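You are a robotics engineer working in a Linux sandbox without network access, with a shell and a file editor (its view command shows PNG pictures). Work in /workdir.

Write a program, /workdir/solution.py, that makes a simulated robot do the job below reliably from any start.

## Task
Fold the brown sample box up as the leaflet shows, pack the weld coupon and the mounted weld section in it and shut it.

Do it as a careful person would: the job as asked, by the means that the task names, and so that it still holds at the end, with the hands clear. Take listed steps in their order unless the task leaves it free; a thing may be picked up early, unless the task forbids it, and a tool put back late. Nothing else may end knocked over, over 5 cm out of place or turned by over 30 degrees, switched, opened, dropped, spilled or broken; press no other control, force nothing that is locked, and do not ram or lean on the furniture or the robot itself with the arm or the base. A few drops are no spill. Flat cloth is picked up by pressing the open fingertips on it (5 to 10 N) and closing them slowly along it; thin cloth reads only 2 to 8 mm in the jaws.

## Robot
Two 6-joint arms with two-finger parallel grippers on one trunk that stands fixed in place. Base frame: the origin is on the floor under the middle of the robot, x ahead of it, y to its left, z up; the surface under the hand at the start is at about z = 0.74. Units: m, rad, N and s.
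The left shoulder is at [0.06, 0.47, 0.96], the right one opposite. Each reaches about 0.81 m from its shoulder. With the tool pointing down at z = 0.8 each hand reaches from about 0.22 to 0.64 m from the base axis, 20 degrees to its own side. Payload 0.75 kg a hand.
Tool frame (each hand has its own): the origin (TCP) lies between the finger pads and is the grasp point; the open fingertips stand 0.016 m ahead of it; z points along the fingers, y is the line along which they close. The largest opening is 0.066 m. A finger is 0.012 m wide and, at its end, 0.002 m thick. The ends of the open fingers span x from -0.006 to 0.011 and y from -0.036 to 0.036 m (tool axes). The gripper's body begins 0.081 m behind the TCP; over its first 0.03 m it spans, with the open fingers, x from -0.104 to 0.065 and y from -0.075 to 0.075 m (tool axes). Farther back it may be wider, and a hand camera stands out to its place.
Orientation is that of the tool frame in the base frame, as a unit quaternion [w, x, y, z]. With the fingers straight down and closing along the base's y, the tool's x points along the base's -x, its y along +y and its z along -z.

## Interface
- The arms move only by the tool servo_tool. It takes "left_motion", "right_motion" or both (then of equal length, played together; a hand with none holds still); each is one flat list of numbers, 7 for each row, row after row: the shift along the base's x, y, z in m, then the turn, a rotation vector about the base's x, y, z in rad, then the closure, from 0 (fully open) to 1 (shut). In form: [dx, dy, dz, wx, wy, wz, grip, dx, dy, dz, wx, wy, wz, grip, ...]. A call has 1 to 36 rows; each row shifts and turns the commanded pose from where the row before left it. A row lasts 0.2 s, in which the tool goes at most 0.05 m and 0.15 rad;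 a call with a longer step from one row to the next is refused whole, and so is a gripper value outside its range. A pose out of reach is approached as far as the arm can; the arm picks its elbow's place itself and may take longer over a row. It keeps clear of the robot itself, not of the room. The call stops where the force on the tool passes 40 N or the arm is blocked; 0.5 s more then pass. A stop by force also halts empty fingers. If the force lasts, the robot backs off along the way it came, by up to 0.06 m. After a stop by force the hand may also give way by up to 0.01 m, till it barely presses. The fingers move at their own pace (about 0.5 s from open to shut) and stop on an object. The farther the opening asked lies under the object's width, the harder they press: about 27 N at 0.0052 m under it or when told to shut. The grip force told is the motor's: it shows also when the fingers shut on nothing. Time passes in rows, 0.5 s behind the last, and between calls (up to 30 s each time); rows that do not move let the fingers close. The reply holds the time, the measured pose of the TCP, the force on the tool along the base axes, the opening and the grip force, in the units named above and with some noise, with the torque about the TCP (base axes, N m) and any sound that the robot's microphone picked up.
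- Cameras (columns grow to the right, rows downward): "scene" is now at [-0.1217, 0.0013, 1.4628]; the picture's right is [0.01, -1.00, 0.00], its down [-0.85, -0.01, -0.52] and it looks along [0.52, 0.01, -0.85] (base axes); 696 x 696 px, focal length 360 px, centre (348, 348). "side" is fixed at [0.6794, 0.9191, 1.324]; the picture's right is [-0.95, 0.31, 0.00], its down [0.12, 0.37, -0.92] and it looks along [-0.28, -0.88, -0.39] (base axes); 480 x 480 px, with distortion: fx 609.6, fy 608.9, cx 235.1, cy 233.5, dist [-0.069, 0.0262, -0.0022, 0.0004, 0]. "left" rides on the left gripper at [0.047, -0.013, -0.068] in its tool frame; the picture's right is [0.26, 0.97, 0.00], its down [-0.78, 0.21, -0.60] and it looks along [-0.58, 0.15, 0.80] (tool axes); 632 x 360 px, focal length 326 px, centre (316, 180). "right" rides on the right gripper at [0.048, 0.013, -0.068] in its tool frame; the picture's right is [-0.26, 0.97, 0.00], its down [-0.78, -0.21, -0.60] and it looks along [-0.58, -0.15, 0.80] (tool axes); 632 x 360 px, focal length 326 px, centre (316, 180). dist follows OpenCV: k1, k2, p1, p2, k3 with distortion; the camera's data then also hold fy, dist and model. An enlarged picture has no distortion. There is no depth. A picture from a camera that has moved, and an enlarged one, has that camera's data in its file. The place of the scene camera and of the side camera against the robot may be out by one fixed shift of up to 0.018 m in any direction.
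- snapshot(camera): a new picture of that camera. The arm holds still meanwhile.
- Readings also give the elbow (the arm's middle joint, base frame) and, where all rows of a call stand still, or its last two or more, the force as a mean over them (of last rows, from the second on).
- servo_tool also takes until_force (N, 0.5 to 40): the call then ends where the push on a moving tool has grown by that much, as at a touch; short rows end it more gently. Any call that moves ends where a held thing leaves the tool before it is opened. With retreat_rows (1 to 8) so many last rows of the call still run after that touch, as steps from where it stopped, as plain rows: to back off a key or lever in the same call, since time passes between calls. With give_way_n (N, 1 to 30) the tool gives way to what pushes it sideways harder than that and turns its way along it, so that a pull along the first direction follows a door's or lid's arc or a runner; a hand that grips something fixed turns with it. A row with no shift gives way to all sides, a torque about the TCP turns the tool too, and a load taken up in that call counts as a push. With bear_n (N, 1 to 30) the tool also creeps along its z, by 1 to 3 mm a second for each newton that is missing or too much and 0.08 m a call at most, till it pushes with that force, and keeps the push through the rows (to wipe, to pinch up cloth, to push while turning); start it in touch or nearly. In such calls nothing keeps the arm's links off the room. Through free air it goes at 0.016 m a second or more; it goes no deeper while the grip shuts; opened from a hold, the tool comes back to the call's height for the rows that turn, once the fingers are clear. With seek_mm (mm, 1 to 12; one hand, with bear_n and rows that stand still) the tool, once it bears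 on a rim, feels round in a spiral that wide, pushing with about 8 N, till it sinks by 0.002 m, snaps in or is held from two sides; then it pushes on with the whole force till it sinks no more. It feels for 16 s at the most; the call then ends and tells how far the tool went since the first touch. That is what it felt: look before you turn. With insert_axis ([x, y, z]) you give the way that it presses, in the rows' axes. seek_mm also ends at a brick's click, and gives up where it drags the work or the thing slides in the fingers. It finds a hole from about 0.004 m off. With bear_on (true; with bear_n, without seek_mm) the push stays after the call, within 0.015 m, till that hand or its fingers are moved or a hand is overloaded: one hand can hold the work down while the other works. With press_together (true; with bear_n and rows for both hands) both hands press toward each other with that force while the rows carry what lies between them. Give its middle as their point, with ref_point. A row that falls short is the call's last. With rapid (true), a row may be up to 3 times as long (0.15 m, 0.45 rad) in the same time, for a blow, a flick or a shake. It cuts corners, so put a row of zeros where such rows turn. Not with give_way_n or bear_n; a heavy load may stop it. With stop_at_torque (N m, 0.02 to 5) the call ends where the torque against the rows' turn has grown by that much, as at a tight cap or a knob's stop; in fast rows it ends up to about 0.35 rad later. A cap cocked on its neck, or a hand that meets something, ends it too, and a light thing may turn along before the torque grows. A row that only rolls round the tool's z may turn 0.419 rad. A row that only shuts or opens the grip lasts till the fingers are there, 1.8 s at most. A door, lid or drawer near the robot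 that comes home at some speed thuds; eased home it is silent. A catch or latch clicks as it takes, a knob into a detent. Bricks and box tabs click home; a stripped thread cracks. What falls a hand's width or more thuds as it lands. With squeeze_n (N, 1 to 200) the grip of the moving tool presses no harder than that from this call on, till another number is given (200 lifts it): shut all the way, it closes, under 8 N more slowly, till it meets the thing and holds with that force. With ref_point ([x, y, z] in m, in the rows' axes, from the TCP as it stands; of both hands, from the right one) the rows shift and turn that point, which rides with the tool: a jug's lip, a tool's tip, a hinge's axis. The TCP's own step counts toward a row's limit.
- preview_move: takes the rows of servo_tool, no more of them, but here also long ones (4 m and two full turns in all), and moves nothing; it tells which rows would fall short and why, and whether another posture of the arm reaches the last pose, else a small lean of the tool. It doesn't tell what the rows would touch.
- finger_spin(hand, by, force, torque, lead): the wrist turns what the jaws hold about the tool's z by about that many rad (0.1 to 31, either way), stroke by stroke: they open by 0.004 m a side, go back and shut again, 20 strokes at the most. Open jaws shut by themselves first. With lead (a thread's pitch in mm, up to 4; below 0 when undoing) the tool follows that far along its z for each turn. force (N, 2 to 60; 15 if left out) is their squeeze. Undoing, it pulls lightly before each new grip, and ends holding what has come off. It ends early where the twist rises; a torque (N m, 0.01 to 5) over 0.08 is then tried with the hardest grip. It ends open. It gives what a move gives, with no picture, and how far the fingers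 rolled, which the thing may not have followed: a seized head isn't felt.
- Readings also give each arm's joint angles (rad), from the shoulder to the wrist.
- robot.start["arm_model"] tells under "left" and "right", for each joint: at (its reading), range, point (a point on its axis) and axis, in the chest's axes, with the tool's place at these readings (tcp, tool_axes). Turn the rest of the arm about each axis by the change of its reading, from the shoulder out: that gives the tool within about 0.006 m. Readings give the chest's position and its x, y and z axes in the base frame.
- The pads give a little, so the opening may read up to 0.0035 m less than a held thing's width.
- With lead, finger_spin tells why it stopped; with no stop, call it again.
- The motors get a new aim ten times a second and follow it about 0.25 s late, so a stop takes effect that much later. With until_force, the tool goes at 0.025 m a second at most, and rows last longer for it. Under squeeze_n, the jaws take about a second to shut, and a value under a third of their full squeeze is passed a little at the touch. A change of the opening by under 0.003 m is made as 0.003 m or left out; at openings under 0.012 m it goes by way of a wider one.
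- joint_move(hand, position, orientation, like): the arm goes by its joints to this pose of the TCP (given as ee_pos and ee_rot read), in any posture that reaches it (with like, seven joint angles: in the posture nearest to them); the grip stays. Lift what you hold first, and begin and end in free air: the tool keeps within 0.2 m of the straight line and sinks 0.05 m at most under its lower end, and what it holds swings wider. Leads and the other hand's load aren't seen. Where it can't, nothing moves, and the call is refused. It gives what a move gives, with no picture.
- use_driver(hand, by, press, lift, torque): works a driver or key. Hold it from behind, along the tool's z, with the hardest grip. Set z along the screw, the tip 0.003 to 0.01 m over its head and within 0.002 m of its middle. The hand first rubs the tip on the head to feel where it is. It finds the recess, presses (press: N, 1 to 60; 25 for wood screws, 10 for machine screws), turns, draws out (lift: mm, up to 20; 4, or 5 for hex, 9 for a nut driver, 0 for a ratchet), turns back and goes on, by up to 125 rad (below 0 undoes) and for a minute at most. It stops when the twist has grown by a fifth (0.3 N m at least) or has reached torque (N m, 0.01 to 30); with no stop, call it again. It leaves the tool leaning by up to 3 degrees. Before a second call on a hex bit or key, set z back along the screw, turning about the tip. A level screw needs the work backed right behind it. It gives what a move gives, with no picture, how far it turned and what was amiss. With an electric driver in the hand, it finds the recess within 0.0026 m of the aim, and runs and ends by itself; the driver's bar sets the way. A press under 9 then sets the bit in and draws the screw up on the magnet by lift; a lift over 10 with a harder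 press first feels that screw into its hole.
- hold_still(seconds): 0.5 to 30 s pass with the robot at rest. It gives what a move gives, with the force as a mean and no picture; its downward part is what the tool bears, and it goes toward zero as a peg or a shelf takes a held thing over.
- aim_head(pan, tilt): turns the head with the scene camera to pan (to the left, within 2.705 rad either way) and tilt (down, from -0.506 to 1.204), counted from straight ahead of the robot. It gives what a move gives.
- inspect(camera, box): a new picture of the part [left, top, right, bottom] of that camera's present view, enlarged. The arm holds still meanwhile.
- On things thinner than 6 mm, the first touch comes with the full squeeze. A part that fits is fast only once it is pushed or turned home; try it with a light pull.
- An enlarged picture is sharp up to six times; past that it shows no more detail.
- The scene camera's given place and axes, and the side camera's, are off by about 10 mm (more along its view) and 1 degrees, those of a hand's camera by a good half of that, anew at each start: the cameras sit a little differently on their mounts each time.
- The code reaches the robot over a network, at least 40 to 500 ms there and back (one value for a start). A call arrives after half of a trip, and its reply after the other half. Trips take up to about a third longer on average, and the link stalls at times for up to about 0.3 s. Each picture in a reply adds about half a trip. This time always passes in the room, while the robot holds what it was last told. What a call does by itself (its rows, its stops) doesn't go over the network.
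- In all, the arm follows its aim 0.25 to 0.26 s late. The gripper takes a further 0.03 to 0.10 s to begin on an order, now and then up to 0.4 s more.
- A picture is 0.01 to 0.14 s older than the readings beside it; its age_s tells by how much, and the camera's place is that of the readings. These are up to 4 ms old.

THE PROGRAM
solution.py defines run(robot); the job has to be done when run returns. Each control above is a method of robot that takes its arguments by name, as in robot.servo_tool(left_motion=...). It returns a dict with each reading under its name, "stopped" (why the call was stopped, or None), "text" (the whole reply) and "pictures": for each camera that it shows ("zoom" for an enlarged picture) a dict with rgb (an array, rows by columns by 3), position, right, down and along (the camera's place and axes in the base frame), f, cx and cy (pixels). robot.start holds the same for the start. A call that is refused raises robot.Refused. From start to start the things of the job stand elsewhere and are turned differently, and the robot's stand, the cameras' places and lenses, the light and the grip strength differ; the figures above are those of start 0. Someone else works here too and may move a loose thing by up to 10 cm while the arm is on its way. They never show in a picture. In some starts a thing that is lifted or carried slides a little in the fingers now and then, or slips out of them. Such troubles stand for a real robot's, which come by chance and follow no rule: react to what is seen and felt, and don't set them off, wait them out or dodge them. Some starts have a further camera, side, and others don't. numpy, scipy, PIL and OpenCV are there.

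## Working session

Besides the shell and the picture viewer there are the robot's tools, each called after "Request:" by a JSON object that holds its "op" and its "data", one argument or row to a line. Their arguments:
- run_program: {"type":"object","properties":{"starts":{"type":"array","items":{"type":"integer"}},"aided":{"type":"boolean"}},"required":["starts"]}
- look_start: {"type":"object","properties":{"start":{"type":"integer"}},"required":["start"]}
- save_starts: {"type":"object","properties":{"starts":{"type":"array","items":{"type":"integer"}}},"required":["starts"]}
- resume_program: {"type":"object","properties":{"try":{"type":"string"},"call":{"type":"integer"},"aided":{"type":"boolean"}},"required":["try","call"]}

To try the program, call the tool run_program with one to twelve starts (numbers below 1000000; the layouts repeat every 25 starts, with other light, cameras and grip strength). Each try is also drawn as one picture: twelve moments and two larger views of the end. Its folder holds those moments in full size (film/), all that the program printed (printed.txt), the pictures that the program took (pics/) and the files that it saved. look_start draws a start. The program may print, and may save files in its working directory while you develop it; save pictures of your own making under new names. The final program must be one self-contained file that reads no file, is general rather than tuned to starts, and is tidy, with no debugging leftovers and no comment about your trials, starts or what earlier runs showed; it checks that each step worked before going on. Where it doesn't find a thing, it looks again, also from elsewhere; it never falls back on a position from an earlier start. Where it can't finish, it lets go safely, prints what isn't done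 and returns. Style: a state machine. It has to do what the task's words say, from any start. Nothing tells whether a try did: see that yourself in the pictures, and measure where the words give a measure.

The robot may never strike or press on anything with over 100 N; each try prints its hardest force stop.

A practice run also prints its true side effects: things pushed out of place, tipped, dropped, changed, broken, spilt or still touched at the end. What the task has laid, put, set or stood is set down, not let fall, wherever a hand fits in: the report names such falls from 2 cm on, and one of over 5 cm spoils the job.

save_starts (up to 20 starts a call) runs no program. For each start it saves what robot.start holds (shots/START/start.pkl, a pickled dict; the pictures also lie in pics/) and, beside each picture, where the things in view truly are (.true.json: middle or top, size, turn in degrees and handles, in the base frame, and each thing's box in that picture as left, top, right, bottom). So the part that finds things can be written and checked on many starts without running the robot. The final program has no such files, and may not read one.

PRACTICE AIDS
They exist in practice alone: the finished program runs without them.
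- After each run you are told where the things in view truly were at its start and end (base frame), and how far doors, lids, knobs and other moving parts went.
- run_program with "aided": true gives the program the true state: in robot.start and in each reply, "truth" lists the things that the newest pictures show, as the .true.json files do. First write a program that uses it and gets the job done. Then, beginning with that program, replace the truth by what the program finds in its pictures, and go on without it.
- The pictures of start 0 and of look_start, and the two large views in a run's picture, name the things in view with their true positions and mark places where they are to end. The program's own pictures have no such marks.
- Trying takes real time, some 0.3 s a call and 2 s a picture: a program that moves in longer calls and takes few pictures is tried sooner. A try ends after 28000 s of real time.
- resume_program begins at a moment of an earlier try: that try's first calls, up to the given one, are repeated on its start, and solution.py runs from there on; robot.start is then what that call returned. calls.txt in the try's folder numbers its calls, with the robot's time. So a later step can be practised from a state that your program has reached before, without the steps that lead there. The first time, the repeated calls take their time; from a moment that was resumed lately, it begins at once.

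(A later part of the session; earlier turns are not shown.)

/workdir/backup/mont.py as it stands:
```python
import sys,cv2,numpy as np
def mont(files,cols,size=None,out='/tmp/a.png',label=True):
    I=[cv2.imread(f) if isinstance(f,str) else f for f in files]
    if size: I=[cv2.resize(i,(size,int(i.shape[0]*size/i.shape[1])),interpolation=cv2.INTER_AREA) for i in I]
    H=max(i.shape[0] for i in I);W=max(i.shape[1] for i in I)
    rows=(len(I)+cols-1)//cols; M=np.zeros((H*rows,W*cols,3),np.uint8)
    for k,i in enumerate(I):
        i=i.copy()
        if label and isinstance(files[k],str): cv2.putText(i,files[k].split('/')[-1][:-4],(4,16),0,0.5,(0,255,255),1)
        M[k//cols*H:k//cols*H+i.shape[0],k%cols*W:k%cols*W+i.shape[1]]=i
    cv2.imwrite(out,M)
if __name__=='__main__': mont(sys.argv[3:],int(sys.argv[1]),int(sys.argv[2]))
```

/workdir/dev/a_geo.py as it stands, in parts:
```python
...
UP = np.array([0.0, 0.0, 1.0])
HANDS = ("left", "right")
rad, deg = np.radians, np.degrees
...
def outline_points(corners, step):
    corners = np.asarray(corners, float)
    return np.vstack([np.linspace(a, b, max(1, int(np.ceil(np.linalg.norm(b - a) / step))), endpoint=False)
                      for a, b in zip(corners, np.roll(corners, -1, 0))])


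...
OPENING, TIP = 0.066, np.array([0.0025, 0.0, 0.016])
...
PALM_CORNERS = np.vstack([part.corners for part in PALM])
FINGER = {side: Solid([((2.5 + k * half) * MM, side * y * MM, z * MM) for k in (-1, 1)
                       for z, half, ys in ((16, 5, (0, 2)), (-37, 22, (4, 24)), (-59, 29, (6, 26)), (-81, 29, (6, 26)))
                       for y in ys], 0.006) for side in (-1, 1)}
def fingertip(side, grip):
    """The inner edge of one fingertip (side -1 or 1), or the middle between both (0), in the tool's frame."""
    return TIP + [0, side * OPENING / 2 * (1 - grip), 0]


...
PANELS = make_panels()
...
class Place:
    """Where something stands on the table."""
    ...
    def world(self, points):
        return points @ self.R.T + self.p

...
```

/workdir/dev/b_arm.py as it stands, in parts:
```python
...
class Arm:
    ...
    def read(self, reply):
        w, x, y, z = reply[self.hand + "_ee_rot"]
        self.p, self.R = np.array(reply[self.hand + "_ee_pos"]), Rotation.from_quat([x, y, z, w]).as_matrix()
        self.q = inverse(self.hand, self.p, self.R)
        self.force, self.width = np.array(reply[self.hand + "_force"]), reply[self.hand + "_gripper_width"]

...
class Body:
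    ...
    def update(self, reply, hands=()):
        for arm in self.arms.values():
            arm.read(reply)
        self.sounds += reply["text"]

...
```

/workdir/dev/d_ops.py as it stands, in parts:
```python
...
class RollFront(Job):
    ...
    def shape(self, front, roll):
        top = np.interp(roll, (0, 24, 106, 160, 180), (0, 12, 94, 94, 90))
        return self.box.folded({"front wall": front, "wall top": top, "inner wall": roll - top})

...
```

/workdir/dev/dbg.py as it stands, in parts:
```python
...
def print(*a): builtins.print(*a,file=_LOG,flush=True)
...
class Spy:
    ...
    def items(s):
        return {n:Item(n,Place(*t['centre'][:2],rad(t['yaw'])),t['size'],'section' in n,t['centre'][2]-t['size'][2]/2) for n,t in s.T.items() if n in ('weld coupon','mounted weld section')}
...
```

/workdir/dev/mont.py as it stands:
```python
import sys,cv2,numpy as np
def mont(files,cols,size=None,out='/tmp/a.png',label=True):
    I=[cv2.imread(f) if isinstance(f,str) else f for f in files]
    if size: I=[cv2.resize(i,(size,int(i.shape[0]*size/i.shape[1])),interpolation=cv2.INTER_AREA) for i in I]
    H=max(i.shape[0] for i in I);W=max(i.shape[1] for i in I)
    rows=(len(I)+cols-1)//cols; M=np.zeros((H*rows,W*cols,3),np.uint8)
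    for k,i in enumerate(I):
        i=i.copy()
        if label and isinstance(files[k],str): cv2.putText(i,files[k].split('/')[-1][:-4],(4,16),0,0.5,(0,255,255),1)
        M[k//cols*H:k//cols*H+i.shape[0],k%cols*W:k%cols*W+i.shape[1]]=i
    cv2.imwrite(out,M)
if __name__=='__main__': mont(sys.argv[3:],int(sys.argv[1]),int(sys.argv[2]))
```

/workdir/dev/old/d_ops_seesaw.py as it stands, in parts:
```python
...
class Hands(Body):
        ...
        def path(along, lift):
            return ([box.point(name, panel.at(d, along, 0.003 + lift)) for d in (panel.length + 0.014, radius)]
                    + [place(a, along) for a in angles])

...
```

Request:
{"op": "run_program", "data": {
  "starts": [1,8,16,21],
  "aided": true
}}

```text
start 1: the program ran to its end; ended at 176 s after 102 calls; force stops 0; side effects: none; picture: runs/046_start1/film.png
truly, at the start (base frame, m): brown sample box middle [0.417, -0.056, 0.741], turned -173.0 degrees; weld coupon middle [0.362, 0.224, 0.749], turned 52.0 degrees; brown sample box inside top [0.417, -0.058, 0.743], turned -173.0 degrees; mounted weld section middle [0.574, 0.281, 0.749], turned 3.0 degrees; brown sample box inner wall middle [0.396, 0.102, 0.741], turned to 0.0 degrees (shut 90.0, open 0.0); brown sample box right side middle [0.302, -0.071, 0.741], turned to 0.0 degrees (shut 90.0, open 0.0); brown sample box wall top middle [0.399, 0.076, 0.741], turned to -0.0 degrees (shut 90.0, open 0.0); brown sample box left front ear middle [0.517, 0.065, 0.741], turned to -0.0 degrees (shut 90.0, open 0.0); brown sample box right back ear middle [0.316, -0.176, 0.741], turned to 0.0 degrees (shut 90.0, open 0.0); brown sample box front wall middle [0.403, 0.048, 0.741], turned to -0.0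 degrees (shut 90.0, open 0.0); brown sample box right front ear middle [0.288, 0.035, 0.741], turned to -0.0 degrees (shut 90.0, open 0.0); brown sample box back wall middle [0.43, -0.161, 0.741], turned to -0.0 degrees (shut 90.0, open 0.0); brown sample box right lid wing middle [0.339, -0.278, 0.741], turned to 0.0 degrees (shut 90.0, open 0.0); brown sample box lid middle [0.443, -0.261, 0.741], turned to 0.0 degrees (shut 90.0, open 0.0); brown sample box left side middle [0.531, -0.041, 0.741], turned to 0.0 degrees (shut 90.0, open 0.0); brown sample box left back ear middle [0.545, -0.146, 0.741], turned to 0.0 degrees (shut 90.0, open 0.0)
truly, at the end (base frame, m): brown sample box middle [0.424, -0.054, 0.741], turned -173.0 degrees; weld coupon middle [0.362, 0.224, 0.749], turned 52.0 degrees; brown sample box inside top [0.425, -0.055, 0.743], turned -173.0 degrees; mounted weld section middle [0.574, 0.281, 0.749], turned 3.0 degrees; brown sample box right lid wing middle [0.346, -0.275, 0.742], turned to 0.0 degrees (shut 90.0, open 0.0); brown sample box lid flap middle [0.462, -0.353, 0.741], turned to -0.0 degrees (shut 90.0, open 0.0); brown sample box lid middle [0.45, -0.258, 0.741], turned to -0.0 degrees (shut 90.0, open 0.0); brown sample box right back ear middle [0.323, -0.172, 0.742], turned to 0.1 degrees (shut 90.0, open 0.0); brown sample box back wall middle [0.438, -0.158, 0.741], turned to 0.0 degrees (shut 90.0, open 0.0); brown sample box left lid wing middle [0.555, -0.248, 0.742], turned to 0.0 degrees (shut 90.0, open 0.0); brown sample box inner wall middle [0.404, 0.105, 0.742], turned to -0.0 degrees (shut 90.0, open 0.0)
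truly, parts that move: brown sample box inner wall turns from 90 (shut) to 0 (open) degrees: 0 at the start, 0 to 0 on the way, -0 at the end; brown sample box right side turns from 90 (shut) to 0 (open) degrees: 0 at the start, 0 to 0 on the way, 0 at the end; brown sample box wall top turns from 90 (shut) to 0 (open) degrees: -0 at the start, -0 to -0 on the way, 0 at the end; brown sample box left front ear turns from 90 (shut) to 0 (open) degrees: -0 at the start, -0 to -0 on the way, 0 at the end; brown sample box right back ear turns from 90 (shut) to 0 (open) degrees: 0 at the start, 0 to 0.1 on the way, 0.1 at the end; brown sample box front wall turns from 90 (shut) to 0 (open) degrees: -0 at the start, -0 to -0 on the way, 0 at the end; brown sample box right front ear turns from 90 (shut) to 0 (open) degrees: -0 at the start, -0 to -0 on the way, 0 at the end; brown sample box back wall turns from 90 (shut) to 0 (open) degrees: -0 at the start, -0 to 0.1 on the way, 0 at the end

start 8: the program ran to its end; ended at 168 s after 112 calls; force stops 0; side effects: none; picture: runs/046_start8/film.png
truly, at the start (base frame, m): brown sample box middle [0.403, -0.025, 0.741], turned -159.0 degrees; weld coupon middle [0.388, 0.246, 0.749], turned 166.0 degrees; brown sample box inside top [0.404, -0.027, 0.743], turned -159.0 degrees; mounted weld section middle [0.532, 0.207, 0.749], turned -122.0 degrees; brown sample box right side middle [0.295, -0.068, 0.741], turned to 0.0 degrees (shut 90.0, open 0.0); brown sample box right back ear middle [0.334, -0.166, 0.741], turned to 0.0 degrees (shut 90.0, open 0.0); brown sample box back wall middle [0.442, -0.124, 0.741], turned to -0.0 degrees (shut 90.0, open 0.0); brown sample box right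 front ear middle [0.256, 0.032, 0.741], turned to -0.0 degrees (shut 90.0, open 0.0); brown sample box front wall middle [0.364, 0.073, 0.741], turned to -0.0 degrees (shut 90.0, open 0.0); brown sample box wall top middle [0.354, 0.098, 0.741], turned to -0.0 degrees (shut 90.0, open 0.0); brown sample box left side middle [0.511, 0.017, 0.741], turned to 0.0 degrees (shut 90.0, open 0.0); brown sample box right lid wing middle [0.381, -0.259, 0.741], turned to 0.0 degrees (shut 90.0, open 0.0); brown sample box lid middle [0.478, -0.218, 0.741], turned to 0.0 degrees (shut 90.0, open 0.0); brown sample box left back ear middle [0.549, -0.081, 0.741], turned to 0.0 degrees (shut 90.0, open 0.0); brown sample box inner wall middle [0.345, 0.124, 0.741], turned to 0.0 degrees (shut 90.0, open 0.0); brown sample box left front ear middle [0.471, 0.117, 0.741], turned to -0.0 degrees (shut 90.0, open 0.0)
truly, at the end (base frame, m): brown sample box middle [0.416, -0.024, 0.742], turned -158.0 degrees; weld coupon middle [0.388, 0.246, 0.749], turned 166.0 degrees; brown sample box inside top [0.417, -0.025, 0.743], turned -158.0 degrees; mounted weld section middle [0.532, 0.207, 0.749], turned -122.0 degrees; brown sample box right lid wing middle [0.395, -0.257, 0.742], turned to 0.1 degrees (shut 90.0, open 0.0); brown sample box right back ear middle [0.347, -0.164, 0.742], turned to 0.0 degrees (shut 90.0, open 0.0); brown sample box lid flap middle [0.527, -0.305, 0.742], turned to 0.1 degrees (shut 90.0, open 0.0); brown sample box lid middle [0.492, -0.215, 0.741], turned to 0.0 degrees (shut 90.0, open 0.0); brown sample box inner wall middle [0.357, 0.125, 0.742], turned to 0.0 degrees (shut 90.0, open 0.0); brown sample box wall top middle [0.367, 0.1, 0.742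], turned to 0.2 degrees (shut 90.0, open 0.0)
truly, parts that move: brown sample box right side turns from 90 (shut) to 0 (open) degrees: 0 at the start, 0 to 0 on the way, 0 at the end; brown sample box right back ear turns from 90 (shut) to 0 (open) degrees: 0 at the start, 0 to 0 on the way, 0 at the end; brown sample box back wall turns from 90 (shut) to 0 (open) degrees: -0 at the start, -0 to -0 on the way, -0 at the end; brown sample box right front ear turns from 90 (shut) to 0 (open) degrees: -0 at the start, -0 to -0 on the way, 0 at the end; brown sample box front wall turns from 90 (shut) to 0 (open) degrees: -0 at the start, -0 to 0.1 on the way, -0 at the end; brown sample box wall top turns from 90 (shut) to 0 (open) degrees: -0 at the start, -0 to 0.2 on the way, 0.2 at the end; brown sample box left side turns from 90 (shut) to 0 (open) degrees: 0 at the start, 0 to 0 on the way, 0 at the end; brown sample box right lid wing turns from 90 (shut) to 0 (open) degrees: 0 at the start, 0 to 0.1 on the way, 0.1 at the end

start 16: the program ran to its end; ended at 149 s after 101 calls; force stops 0; side effects: none; picture: runs/046_start16/film.png
truly, at the start (base frame, m): brown sample box middle [0.466, -0.05, 0.741], turned -162.0 degrees; weld coupon middle [0.49, 0.306, 0.749], turned -148.0 degrees; brown sample box inside top [0.466, -0.051, 0.743], turned -162.0 degrees; mounted weld section middle [0.512, 0.216, 0.749], turned 113.0 degrees; brown sample box right side middle [0.355, -0.085, 0.741], turned to 0.0 degrees (shut 90.0, open 0.0); brown sample box right front ear middle [0.323, 0.017, 0.741], turned to -0.0 degrees (shut 90.0, open 0.0); brown sample box right back ear middle [0.388, -0.185, 0.741], turned to 0.0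 degrees (shut 90.0, open 0.0); brown sample box front wall middle [0.433, 0.051, 0.741], turned to -0.0 degrees (shut 90.0, open 0.0); brown sample box back wall middle [0.498, -0.15, 0.741], turned to -0.0 degrees (shut 90.0, open 0.0); brown sample box inner wall middle [0.416, 0.103, 0.741], turned to 0.0 degrees (shut 90.0, open 0.0); brown sample box wall top middle [0.425, 0.077, 0.741], turned to -0.0 degrees (shut 90.0, open 0.0); brown sample box right lid wing middle [0.43, -0.281, 0.741], turned to 0.0 degrees (shut 90.0, open 0.0); brown sample box left side middle [0.576, -0.014, 0.741], turned to 0.0 degrees (shut 90.0, open 0.0); brown sample box lid middle [0.529, -0.246, 0.741], turned to 0.0 degrees (shut 90.0, open 0.0); brown sample box left front ear middle [0.542, 0.088, 0.741], turned to -0.0 degrees (shut 90.0, open 0.0); brown sample box left back ear middle [0.608, -0.114, 0.741], turned to 0.0 degrees (shut 90.0, open 0.0)
truly, at the end (base frame, m): brown sample box middle [0.474, -0.053, 0.742], turned -162.0 degrees; weld coupon middle [0.49, 0.306, 0.749], turned -148.0 degrees; brown sample box inside top [0.475, -0.054, 0.743], turned -162.0 degrees; mounted weld section middle [0.512, 0.216, 0.749], turned 113.0 degrees; brown sample box right lid wing middle [0.439, -0.284, 0.742], turned to 0.0 degrees (shut 90.0, open 0.0); brown sample box right back ear middle [0.397, -0.188, 0.742], turned to -0.0 degrees (shut 90.0, open 0.0); brown sample box lid flap middle [0.568, -0.34, 0.742], turned to 0.0 degrees (shut 90.0, open 0.0); brown sample box lid middle [0.538, -0.249, 0.741], turned to 0.0 degrees (shut 90.0, open 0.0); brown sample box right side middle [0.364, -0.089, 0.742], turned to 0.0 degrees (shut 90.0, open 0.0)
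truly, parts that move: brown sample box right side turns from 90 (shut) to 0 (open) degrees: 0 at the start, 0 to 0 on the way, 0 at the end; brown sample box right front ear turns from 90 (shut) to 0 (open) degrees: -0 at the start, -0 to -0 on the way, 0 at the end; brown sample box right back ear turns from 90 (shut) to 0 (open) degrees: 0 at the start, 0 to 0 on the way, -0 at the end; brown sample box front wall turns from 90 (shut) to 0 (open) degrees: -0 at the start, -0 to -0 on the way, 0 at the end; brown sample box back wall turns from 90 (shut) to 0 (open) degrees: -0 at the start, -0 to -0 on the way, -0 at the end; brown sample box inner wall turns from 90 (shut) to 0 (open) degrees: 0 at the start, 0 to 0 on the way, -0 at the end; brown sample box wall top turns from 90 (shut) to 0 (open) degrees: -0 at the start, -0 to -0 on the way, -0 at the end; brown sample box right lid wing turns from 90 (shut) to 0 (open) degrees: 0 at the start, 0 to 0 on the way, 0 at the end

start 21: the program ran to its end; ended at 176 s after 108 calls; force stops 0; side effects: none; picture: runs/046_start21/film.png
truly, at the start (base frame, m): brown sample box middle [0.373, -0.007, 0.741], turned -156.0 degrees; weld coupon middle [0.309, 0.227, 0.749], turned 5.0 degrees; brown sample box inside top [0.373, -0.009, 0.743], turned -156.0 degrees; mounted weld section middle [0.432, 0.24, 0.749], turned 84.0 degrees; brown sample box inner wall middle [0.308, 0.139, 0.741], turned to 0.0 degrees (shut 90.0, open 0.0); brown sample box wall top middle [0.319, 0.115, 0.741], turned to -0.0 degrees (shut 90.0, open 0.0); brown sample box left front ear middle [0.435, 0.138, 0.741], turned to -0.0 degrees (shut 90.0, open 0.0); brown sample box front wall middle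 [0.33, 0.09, 0.741], turned to -0.0 degrees (shut 90.0, open 0.0); brown sample box right side middle [0.267, -0.054, 0.741], turned to 0.0 degrees (shut 90.0, open 0.0); brown sample box right back ear middle [0.31, -0.15, 0.741], turned to 0.0 degrees (shut 90.0, open 0.0); brown sample box left side middle [0.478, 0.04, 0.741], turned to 0.0 degrees (shut 90.0, open 0.0); brown sample box right front ear middle [0.223, 0.044, 0.741], turned to -0.0 degrees (shut 90.0, open 0.0); brown sample box back wall middle [0.415, -0.104, 0.741], turned to -0.0 degrees (shut 90.0, open 0.0); brown sample box right lid wing middle [0.361, -0.241, 0.741], turned to 0.0 degrees (shut 90.0, open 0.0); brown sample box lid middle [0.456, -0.196, 0.741], turned to 0.0 degrees (shut 90.0, open 0.0); brown sample box left back ear middle [0.521, -0.057, 0.741], turned to 0.0 degrees (shut 90.0, open 0.0)
truly, at the end (base frame, m): brown sample box middle [0.377, -0.012, 0.742], turned -156.0 degrees; weld coupon middle [0.309, 0.227, 0.749], turned 5.0 degrees; brown sample box inside top [0.378, -0.014, 0.743], turned -156.0 degrees; mounted weld section middle [0.432, 0.24, 0.749], turned 84.0 degrees; brown sample box right lid wing middle [0.367, -0.247, 0.742], turned to 0.0 degrees (shut 90.0, open 0.0); brown sample box lid flap middle [0.502, -0.288, 0.742], turned to 0.0 degrees (shut 90.0, open 0.0); brown sample box right back ear middle [0.315, -0.156, 0.742], turned to 0.0 degrees (shut 90.0, open 0.0); brown sample box lid middle [0.462, -0.201, 0.741], turned to 0.0 degrees (shut 90.0, open 0.0); brown sample box inner wall middle [0.312, 0.134, 0.742], turned to -0.0 degrees (shut 90.0, open 0.0); brown sample box wall top middle [0.323, 0.109, 0.742], turned to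 -0.0 degrees (shut 90.0, open 0.0); brown sample box left front ear middle [0.439, 0.133, 0.742], turned to 0.0 degrees (shut 90.0, open 0.0); brown sample box back wall middle [0.421, -0.109, 0.742], turned to -0.0 degrees (shut 90.0, open 0.0); brown sample box front wall middle [0.334, 0.084, 0.742], turned to 0.0 degrees (shut 90.0, open 0.0)
truly, parts that move: brown sample box inner wall turns from 90 (shut) to 0 (open) degrees: 0 at the start, 0 to 0 on the way, -0 at the end; brown sample box wall top turns from 90 (shut) to 0 (open) degrees: -0 at the start, -0 to -0 on the way, -0 at the end; brown sample box left front ear turns from 90 (shut) to 0 (open) degrees: -0 at the start, -0 to -0 on the way, 0 at the end; brown sample box front wall turns from 90 (shut) to 0 (open) degrees: -0 at the start, -0 to -0 on the way, 0 at the end; brown sample box right side turns from 90 (shut) to 0 (open) degrees: 0 at the start, 0 to 0 on the way, 0 at the end; brown sample box right back ear turns from 90 (shut) to 0 (open) degrees: 0 at the start, 0 to 0 on the way, 0 at the end; brown sample box left side turns from 90 (shut) to 0 (open) degrees: 0 at the start, 0 to 0 on the way, 0 at the end; brown sample box right front ear turns from 90 (shut) to 0 (open) degrees: -0 at the start, -0 to -0 on the way, 0 at the end
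```

```bash
cd /workdir; ls runs/046_start1/pics | grep png | tr '\n' ' '; grep pose runs/046_start1/out.txt; cd runs/046_start1/pics; python3 /workdir/dev/mont.py 4 480 $(ls *.png | grep -v '^00[0-6]' | head -12)
```

```text
000_left.png 000_right.png 000_scene.png 000_side.png 002_scene.png 003_zoom.png 004_zoom.png 005_left.png 006_right.png 009_left.png 016_left.png 017_zoom.png 023_right.png 032_right.png 033_zoom.png 039_left.png 045_left.png 046_zoom.png 053_right.png 059_right.png 060_zoom.png 067_left.png 074_left.png 075_zoom.png 082_right.png 087_right.png 088_zoom.png 096_left.png 101_left.png 102_zoom.png 111_right.png 120_right.png 121_zoom.png pose 6 l dir90 tilt25 q[-51 58 54 -18 48 -18] 1
pose 18 r dir90 tilt25 q[53 52 68 -17 79 -68] -1
pose 31 l dir150 tilt42 q[-57 46 90 72 23 -121] 0
pose 42 r dir-60 tilt42 q[24 53 74 44 70 -117] 0
pose 53 l dir120 tilt42 q[-66 59 59 23 23 -84] 1
pose 64 r dir-60 tilt25 q[35 36 99 33 51 158] 1
pose 75 l dir120 tilt25 q[-61 46 83 7 27 79] 0
pose 86 r dir150 tilt25 q[47 54 66 -29 55 -152] 0
```

View /tmp/a.png

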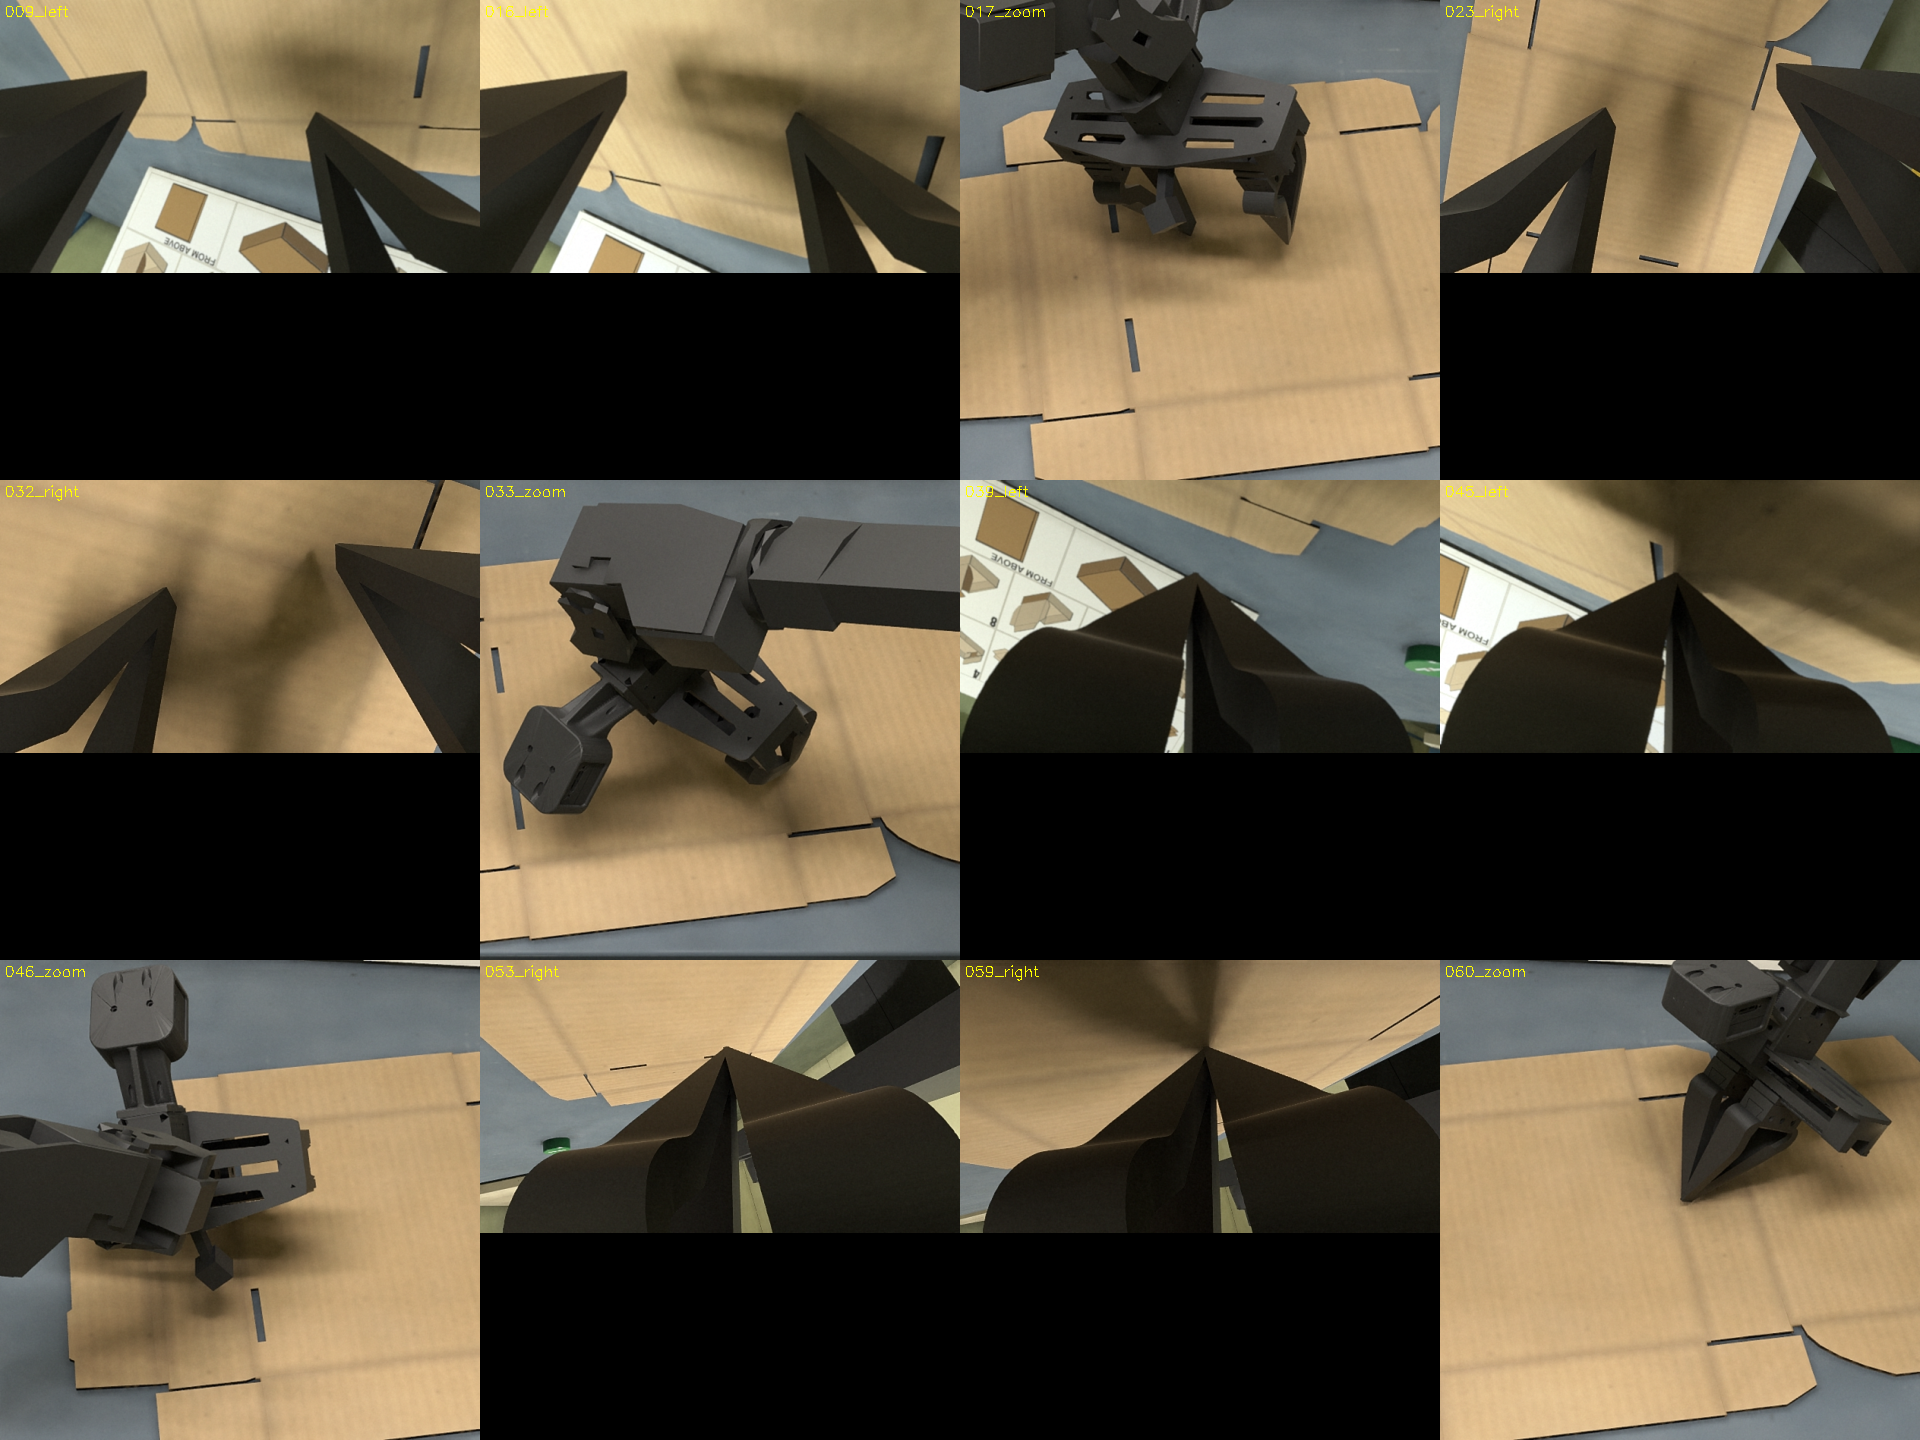

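```bash
cd /workdir/dev; cat > lib.py <<'E'
import sys,os,json,glob,pickle
os.environ.setdefault('OMP_NUM_THREADS','1')
for _f in os.environ.get('LIB','a_geo.py b_arm.py c_plan.py d_ops.py').split():
    exec(compile(open('/workdir/dev/'+_f).read(),_f,'exec'))
np.set_printoptions(precision=3,suppress=True,linewidth=200)
def load(f):
    c={k:(np.array(v) if isinstance(v,list) else v) for k,v in json.load(open(f[:-4]+'.json')).items()}
    c['rgb']=cv2.imread(f)[:,:,::-1].copy(); return c
def proj(c,P):
    d=np.asarray(P,float)-c['position']; z=d@c['along']
    return np.stack([c['cx']+c['f']*(d@c['right'])/z,c['cy']+c.get('fy',c['f'])*(d@c['down'])/z],-1)
def readlog(run):
    out=[]
    with open(f'{run}/log.pkl','rb') as f:
        while True:
            try: out.append(pickle.load(f))
            except EOFError: return out
def pose_of(d,h):
    w,x,y,z=d[h+'_ee_rot']; return np.array(d[h+'_ee_pos']),Rotation.from_quat([x,y,z,w]).as_matrix()
def sheet(ims,cols,path='/tmp/a.png'):
    H=max(i.shape[0] for i in ims); W=max(i.shape[1] for i in ims); rows=-(-len(ims)//cols)
    S=np.zeros((rows*H,cols*W,3),np.uint8)
    for k,i in enumerate(ims): S[k//cols*H:k//cols*H+i.shape[0],k%cols*W:k%cols*W+i.shape[1]]=i if i.ndim==3 else i[...,None]
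    cv2.imwrite(path,S[:,:,::-1])
E
cat > /tmp/ov.py <<'E'
exec(open('/workdir/dev/lib.py').read())
run=sys.argv[1]; L=readlog(run); T={}; ims=[]
for n,d in enumerate(L):
    for t in d.get('truth',[]): T[t['name']]=t
    if d['call']=='inspect' and d['tag']=='down':
        c=load(f'{run}/pics/{n:03d}_zoom.png'); im=c['rgb'].copy(); b=T['brown sample box']; P=Place(*b['centre'][:2],rad(b['yaw']))
        for p in PANELS.values():
            cv2.polylines(im,[np.int32(proj(c,P.world(p.corners+UP*0.7428))*8)],True,(0,0,255),1,cv2.LINE_AA,3)
        for h in HANDS:
            p,R=pose_of(d,h); g=1-d[h+'_gripper_width']/OPENING
            for s in (-1,1):
                for u in proj(c,(FINGER[s].corners+fingertip(s,g)-TIP)@R.T+p): cv2.circle(im,np.int32(u),2,(0,255,0),-1)
            for u in proj(c,PALM_CORNERS@R.T+p): cv2.circle(im,np.int32(u),2,(255,0,0),-1)
        ims.append(cv2.resize(im,(480,480),interpolation=cv2.INTER_AREA))
sheet(ims,4)
E
python3 /tmp/ov.py /workdir/runs/046_start1
```

```text
Traceback (most recent call last):
  File "/tmp/ov.py", line 6, in <module>
    c=load(f'{run}/pics/{n:03d}_zoom.png'); im=c['rgb'].copy(); b=T['brown sample box']; P=Place(*b['centre'][:2],rad(b['yaw']))
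  File "<string>", line 7, in load
FileNotFoundError: [Errno 2] No such file or directory: '/workdir/runs/046_start1/pics/015_zoom.json'
```

View /tmp/a.png

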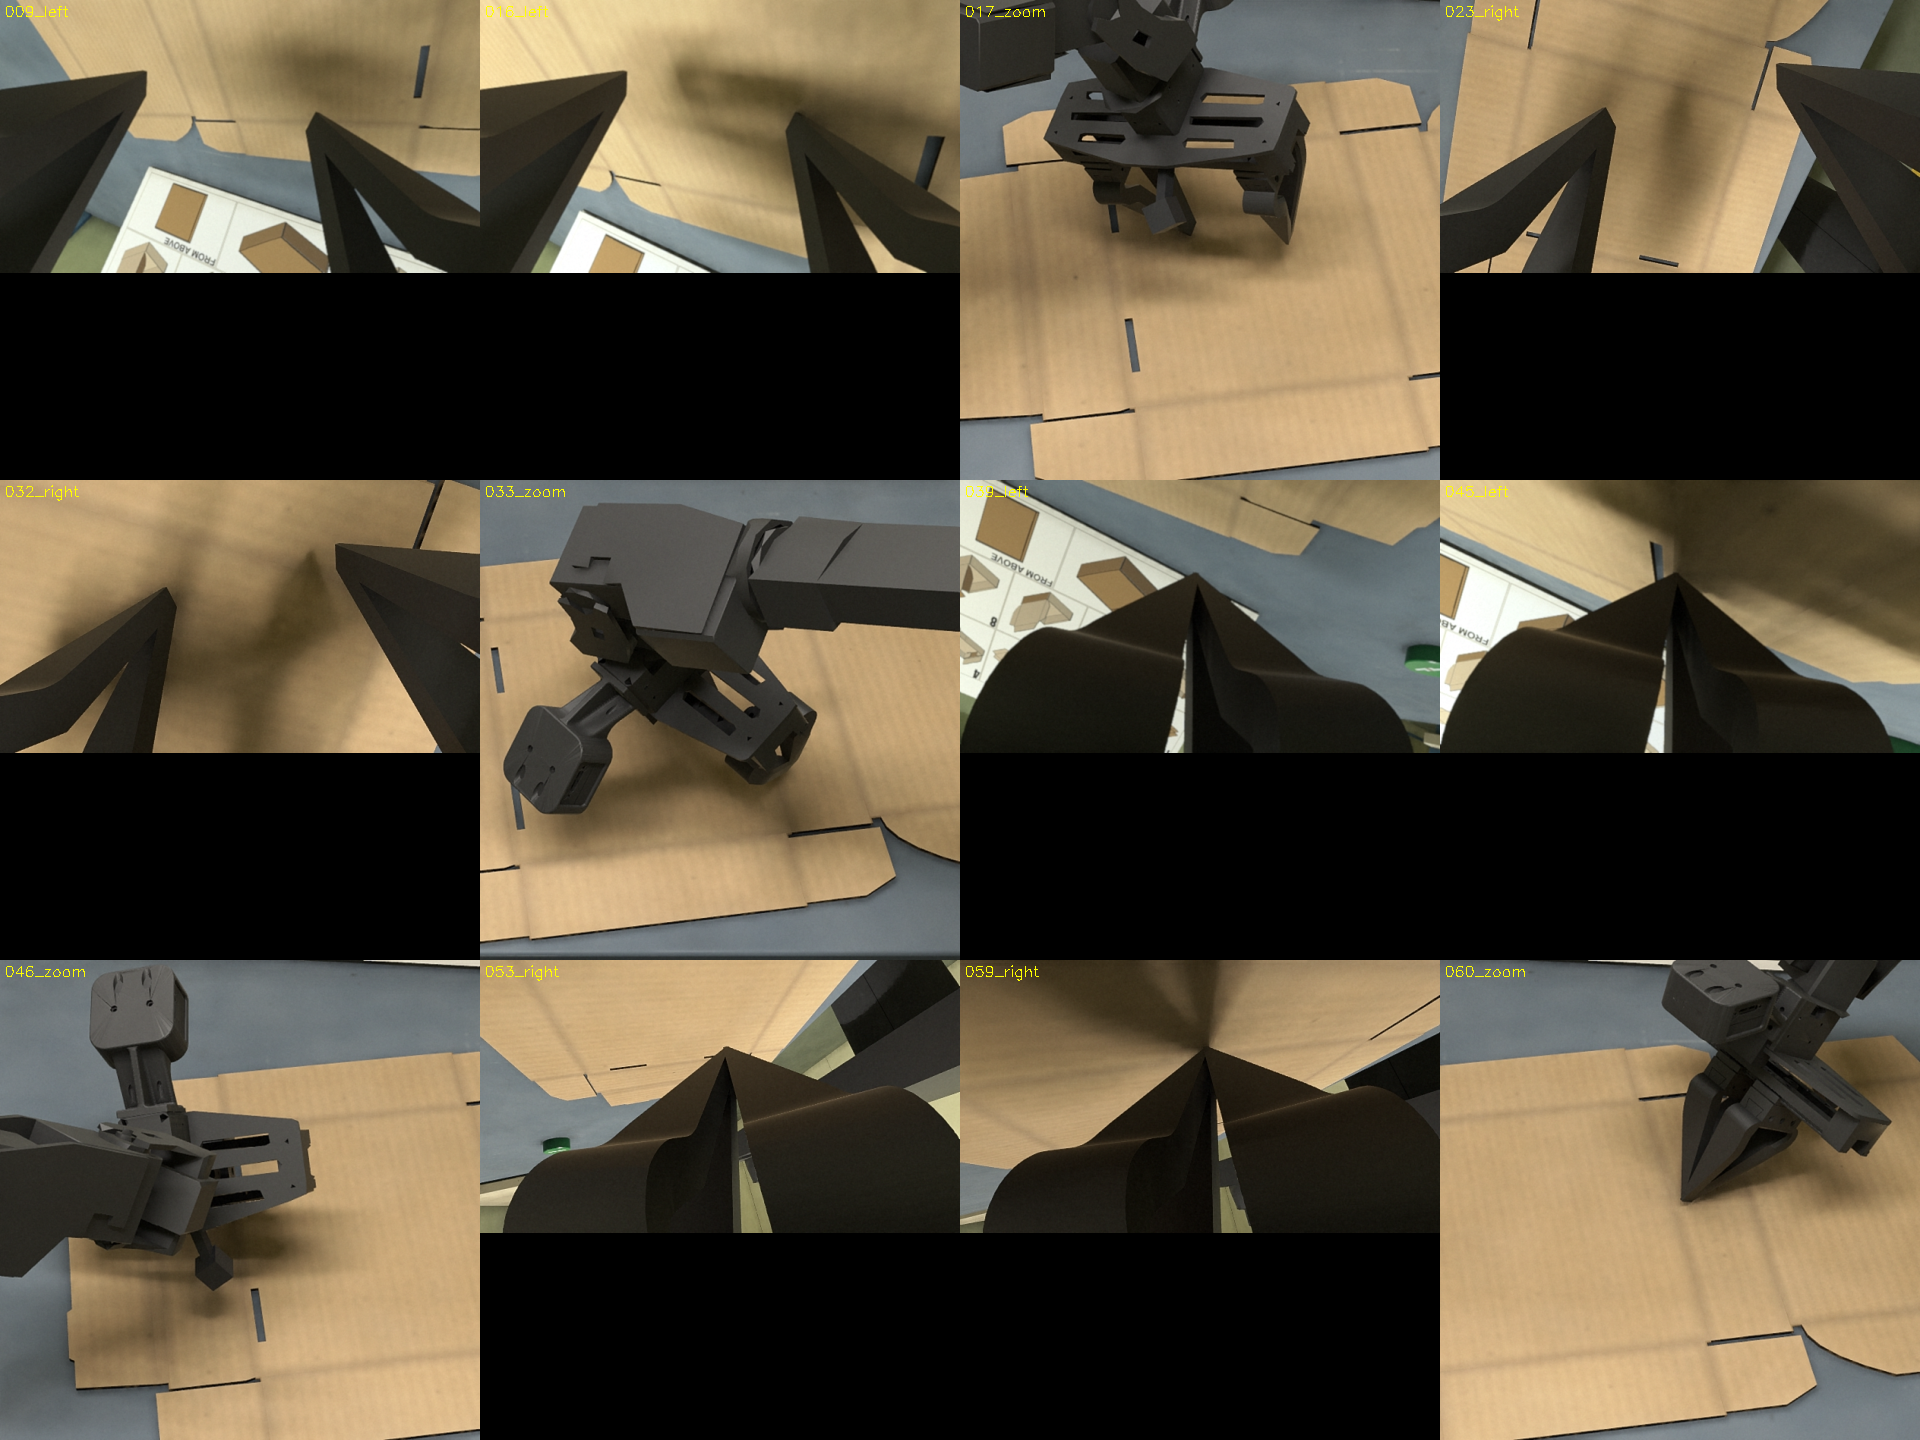

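```bash
cd /workdir/dev; cat >> lib.py <<'E'
def shots(run):
    """(log entry with accumulated truth under 'T', picture) for each picture taken"""
    F=[f for f in sorted(glob.glob(f'{run}/pics/*.png'),key=lambda f:int(os.path.basename(f).split('_')[0])) if not os.path.basename(f).startswith('000')]
    T={}; D=[]
    for d in readlog(run):
        for t in d.get('truth',[]): T[t['name']]=t
        d['T']=dict(T)
        if d['pics'] and d['call']!='start': D.append(d)
    return list(zip(D,F[-len(D):]))
E
sed -n 10,20p /workdir/runs/046_start1/calls.txt | cut -c1-120
cat > /tmp/ov.py <<'E'
exec(open('/workdir/dev/lib.py').read())
run=sys.argv[1]; ims=[]
for d,f in shots(run):
    if d['call']=='inspect' and d['tag']=='down':
        c=load(f); im=c['rgb'].copy(); b=d['T']['brown sample box']; P=Place(*b['centre'][:2],rad(b['yaw']))
        for p in PANELS.values():
            cv2.polylines(im,[np.int32(proj(c,P.world(p.corners+UP*0.7428))*8)],True,(0,0,255),1,cv2.LINE_AA,3)
        for h in HANDS:
            p,R=pose_of(d,h); g=1-d[h+'_gripper_width']/OPENING
            for s in (-1,1):
                for u in proj(c,(FINGER[s].corners+fingertip(s,g)-TIP)@R.T+p): cv2.circle(im,np.int32(u),2,(0,255,0),-1)
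            for u in proj(c,PALM_CORNERS@R.T+p): cv2.circle(im,np.int32(u),2,(255,0,0),-1)
        ims.append(cv2.resize(im,(480,480),interpolation=cv2.INTER_AREA))
sheet(ims,4,'/tmp/b.png'); print(len(ims),im.shape)
E
python3 /tmp/ov.py /workdir/runs/046_start1
```

```text
10 12.9 s servo_tool
11 14.2 s servo_tool
12 15.3 s servo_tool
13 16.3 s servo_tool
14 16.5 s snapshot
15 16.7 s inspect
16 18.5 s servo_tool
17 20.0 s servo_tool
18 24.9 s servo_tool
19 29.4 s servo_tool
20 29.6 s snapshotTraceback (most recent call last):
  File "/tmp/ov.py", line 9, in <module>
    p,R=pose_of(d,h); g=1-d[h+'_gripper_width']/OPENING
        ~~~~~~~^^^^^
  File "<string>", line 19, in pose_of
KeyError: 'left_ee_rot'
```

```bash
cd /workdir/dev; python3 - <<'E'
s=open('lib.py').read()
s=s.replace("T={}; D=[]\n    for d in readlog(run):\n","T={}; D=[]; last={}\n    for d in readlog(run):\n        last.update({k:v for k,v in d.items() if k.startswith(('left_','right_'))}); d.update(last)\n")
open('lib.py','w').write(s)
exec(s)
L=readlog('/workdir/runs/046_start1'); print(L[14].keys()); print(L[15].keys()); print(L[14]['text'])
E
python3 /tmp/ov.py /workdir/runs/046_start1
```

```text
dict_keys(['stopped', 'text', 'taken', 'truth', 'call', 'tag', 'pics'])
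dict_keys(['stopped', 'text', '7.33 times; it has an f, cx and cy of its own', 'truth', 'call', 'tag', 'pics'])
taken
8 (696, 696, 3)
```

View /tmp/b.png

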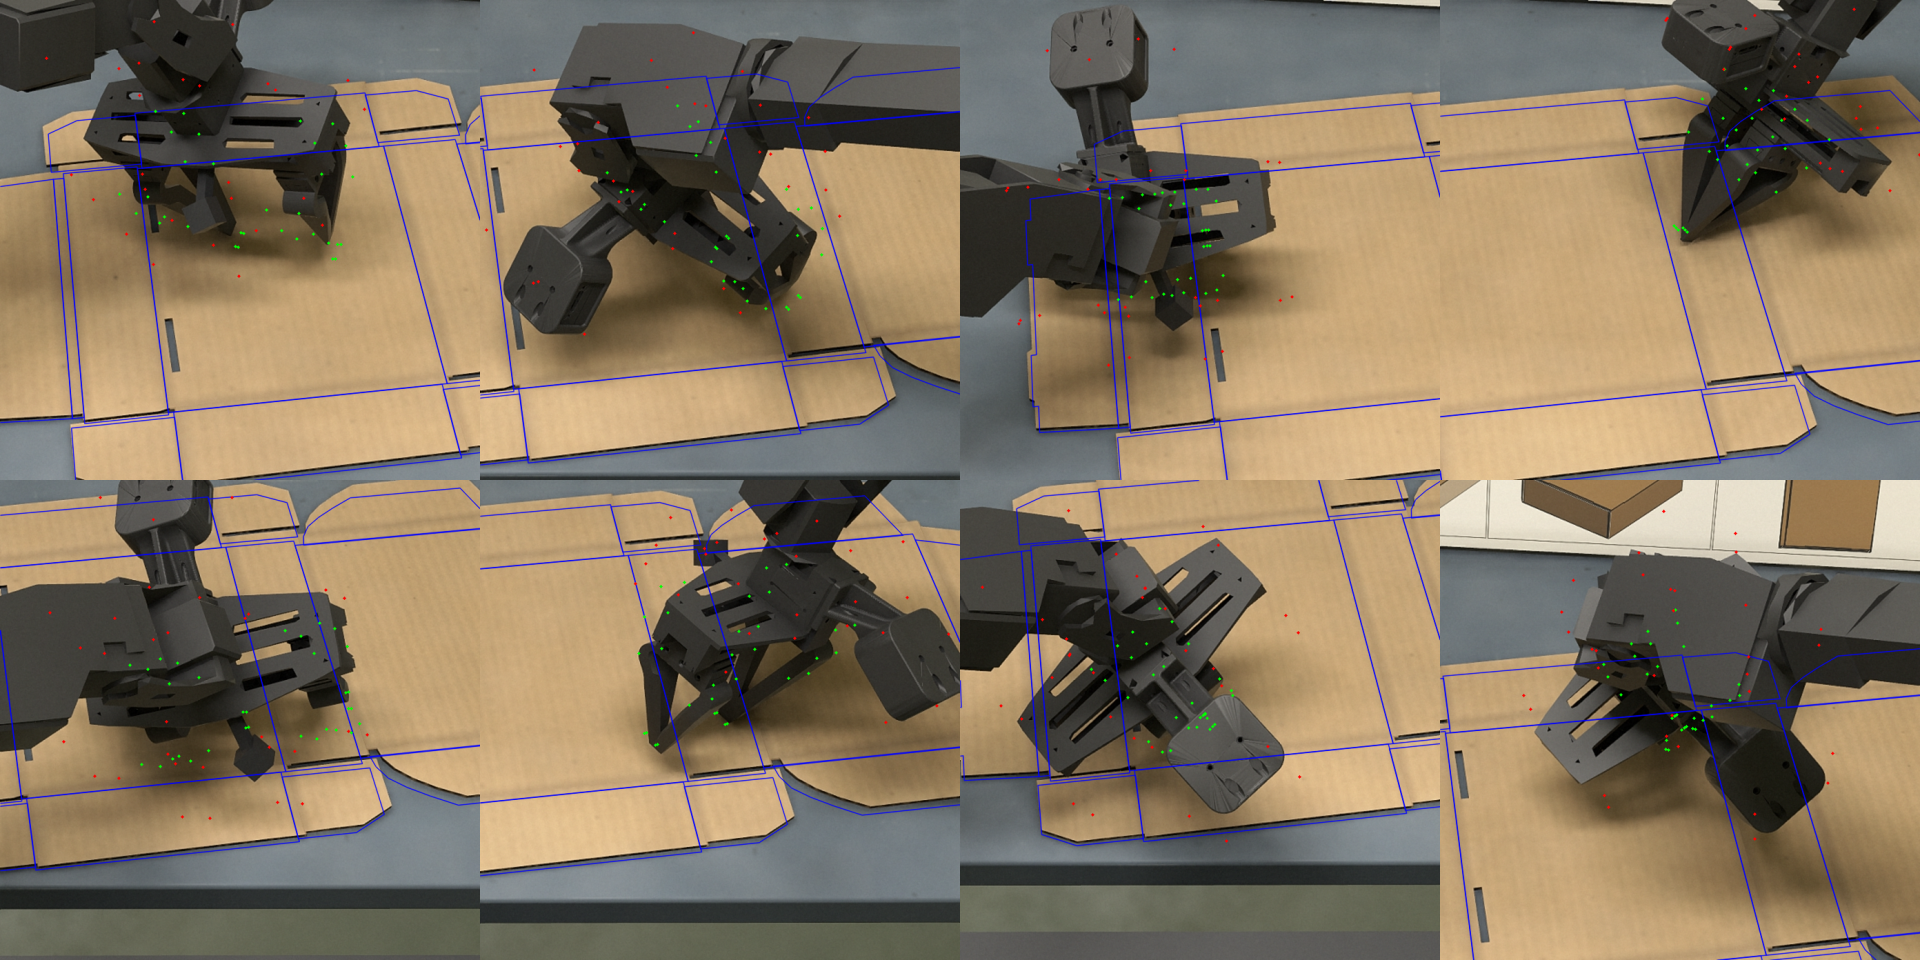

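```bash
cd /workdir/dev; cat > /tmp/ov2.py <<'E'
exec(open('/workdir/dev/lib.py').read())
run=sys.argv[1]; ims=[]
for d,f in shots(run):
    if ('left' in f or 'right' in f) and d['tag']!='down':
        c=load(f); im=c['rgb'].copy(); b=d['T']['brown sample box']; P=Place(*b['centre'][:2],rad(b['yaw']))
        for p in PANELS.values():
            W=P.world(outline_points(p.corners,0.004)+UP*0.7428); ok=(W-c['position'])@c['along']>0.02
            for u in proj(c,W[ok]): cv2.circle(im,np.int32(u),1,(0,0,255),-1)
        h='left' if 'left' in f else 'right'
        p,R=pose_of(d,h); g=1-d[h+'_gripper_width']/OPENING
        for s in (-1,1):
            for u in proj(c,(FINGER[s].corners+fingertip(s,g)-TIP)@R.T+p): cv2.circle(im,np.int32(u),2,(0,255,0),-1)
        ims.append(im)
sheet(ims[:9],3,'/tmp/b.png'); print(len(ims),im.shape)
E
python3 /tmp/ov2.py /workdir/runs/046_start8
```

```text
10 (360, 632, 3)
```

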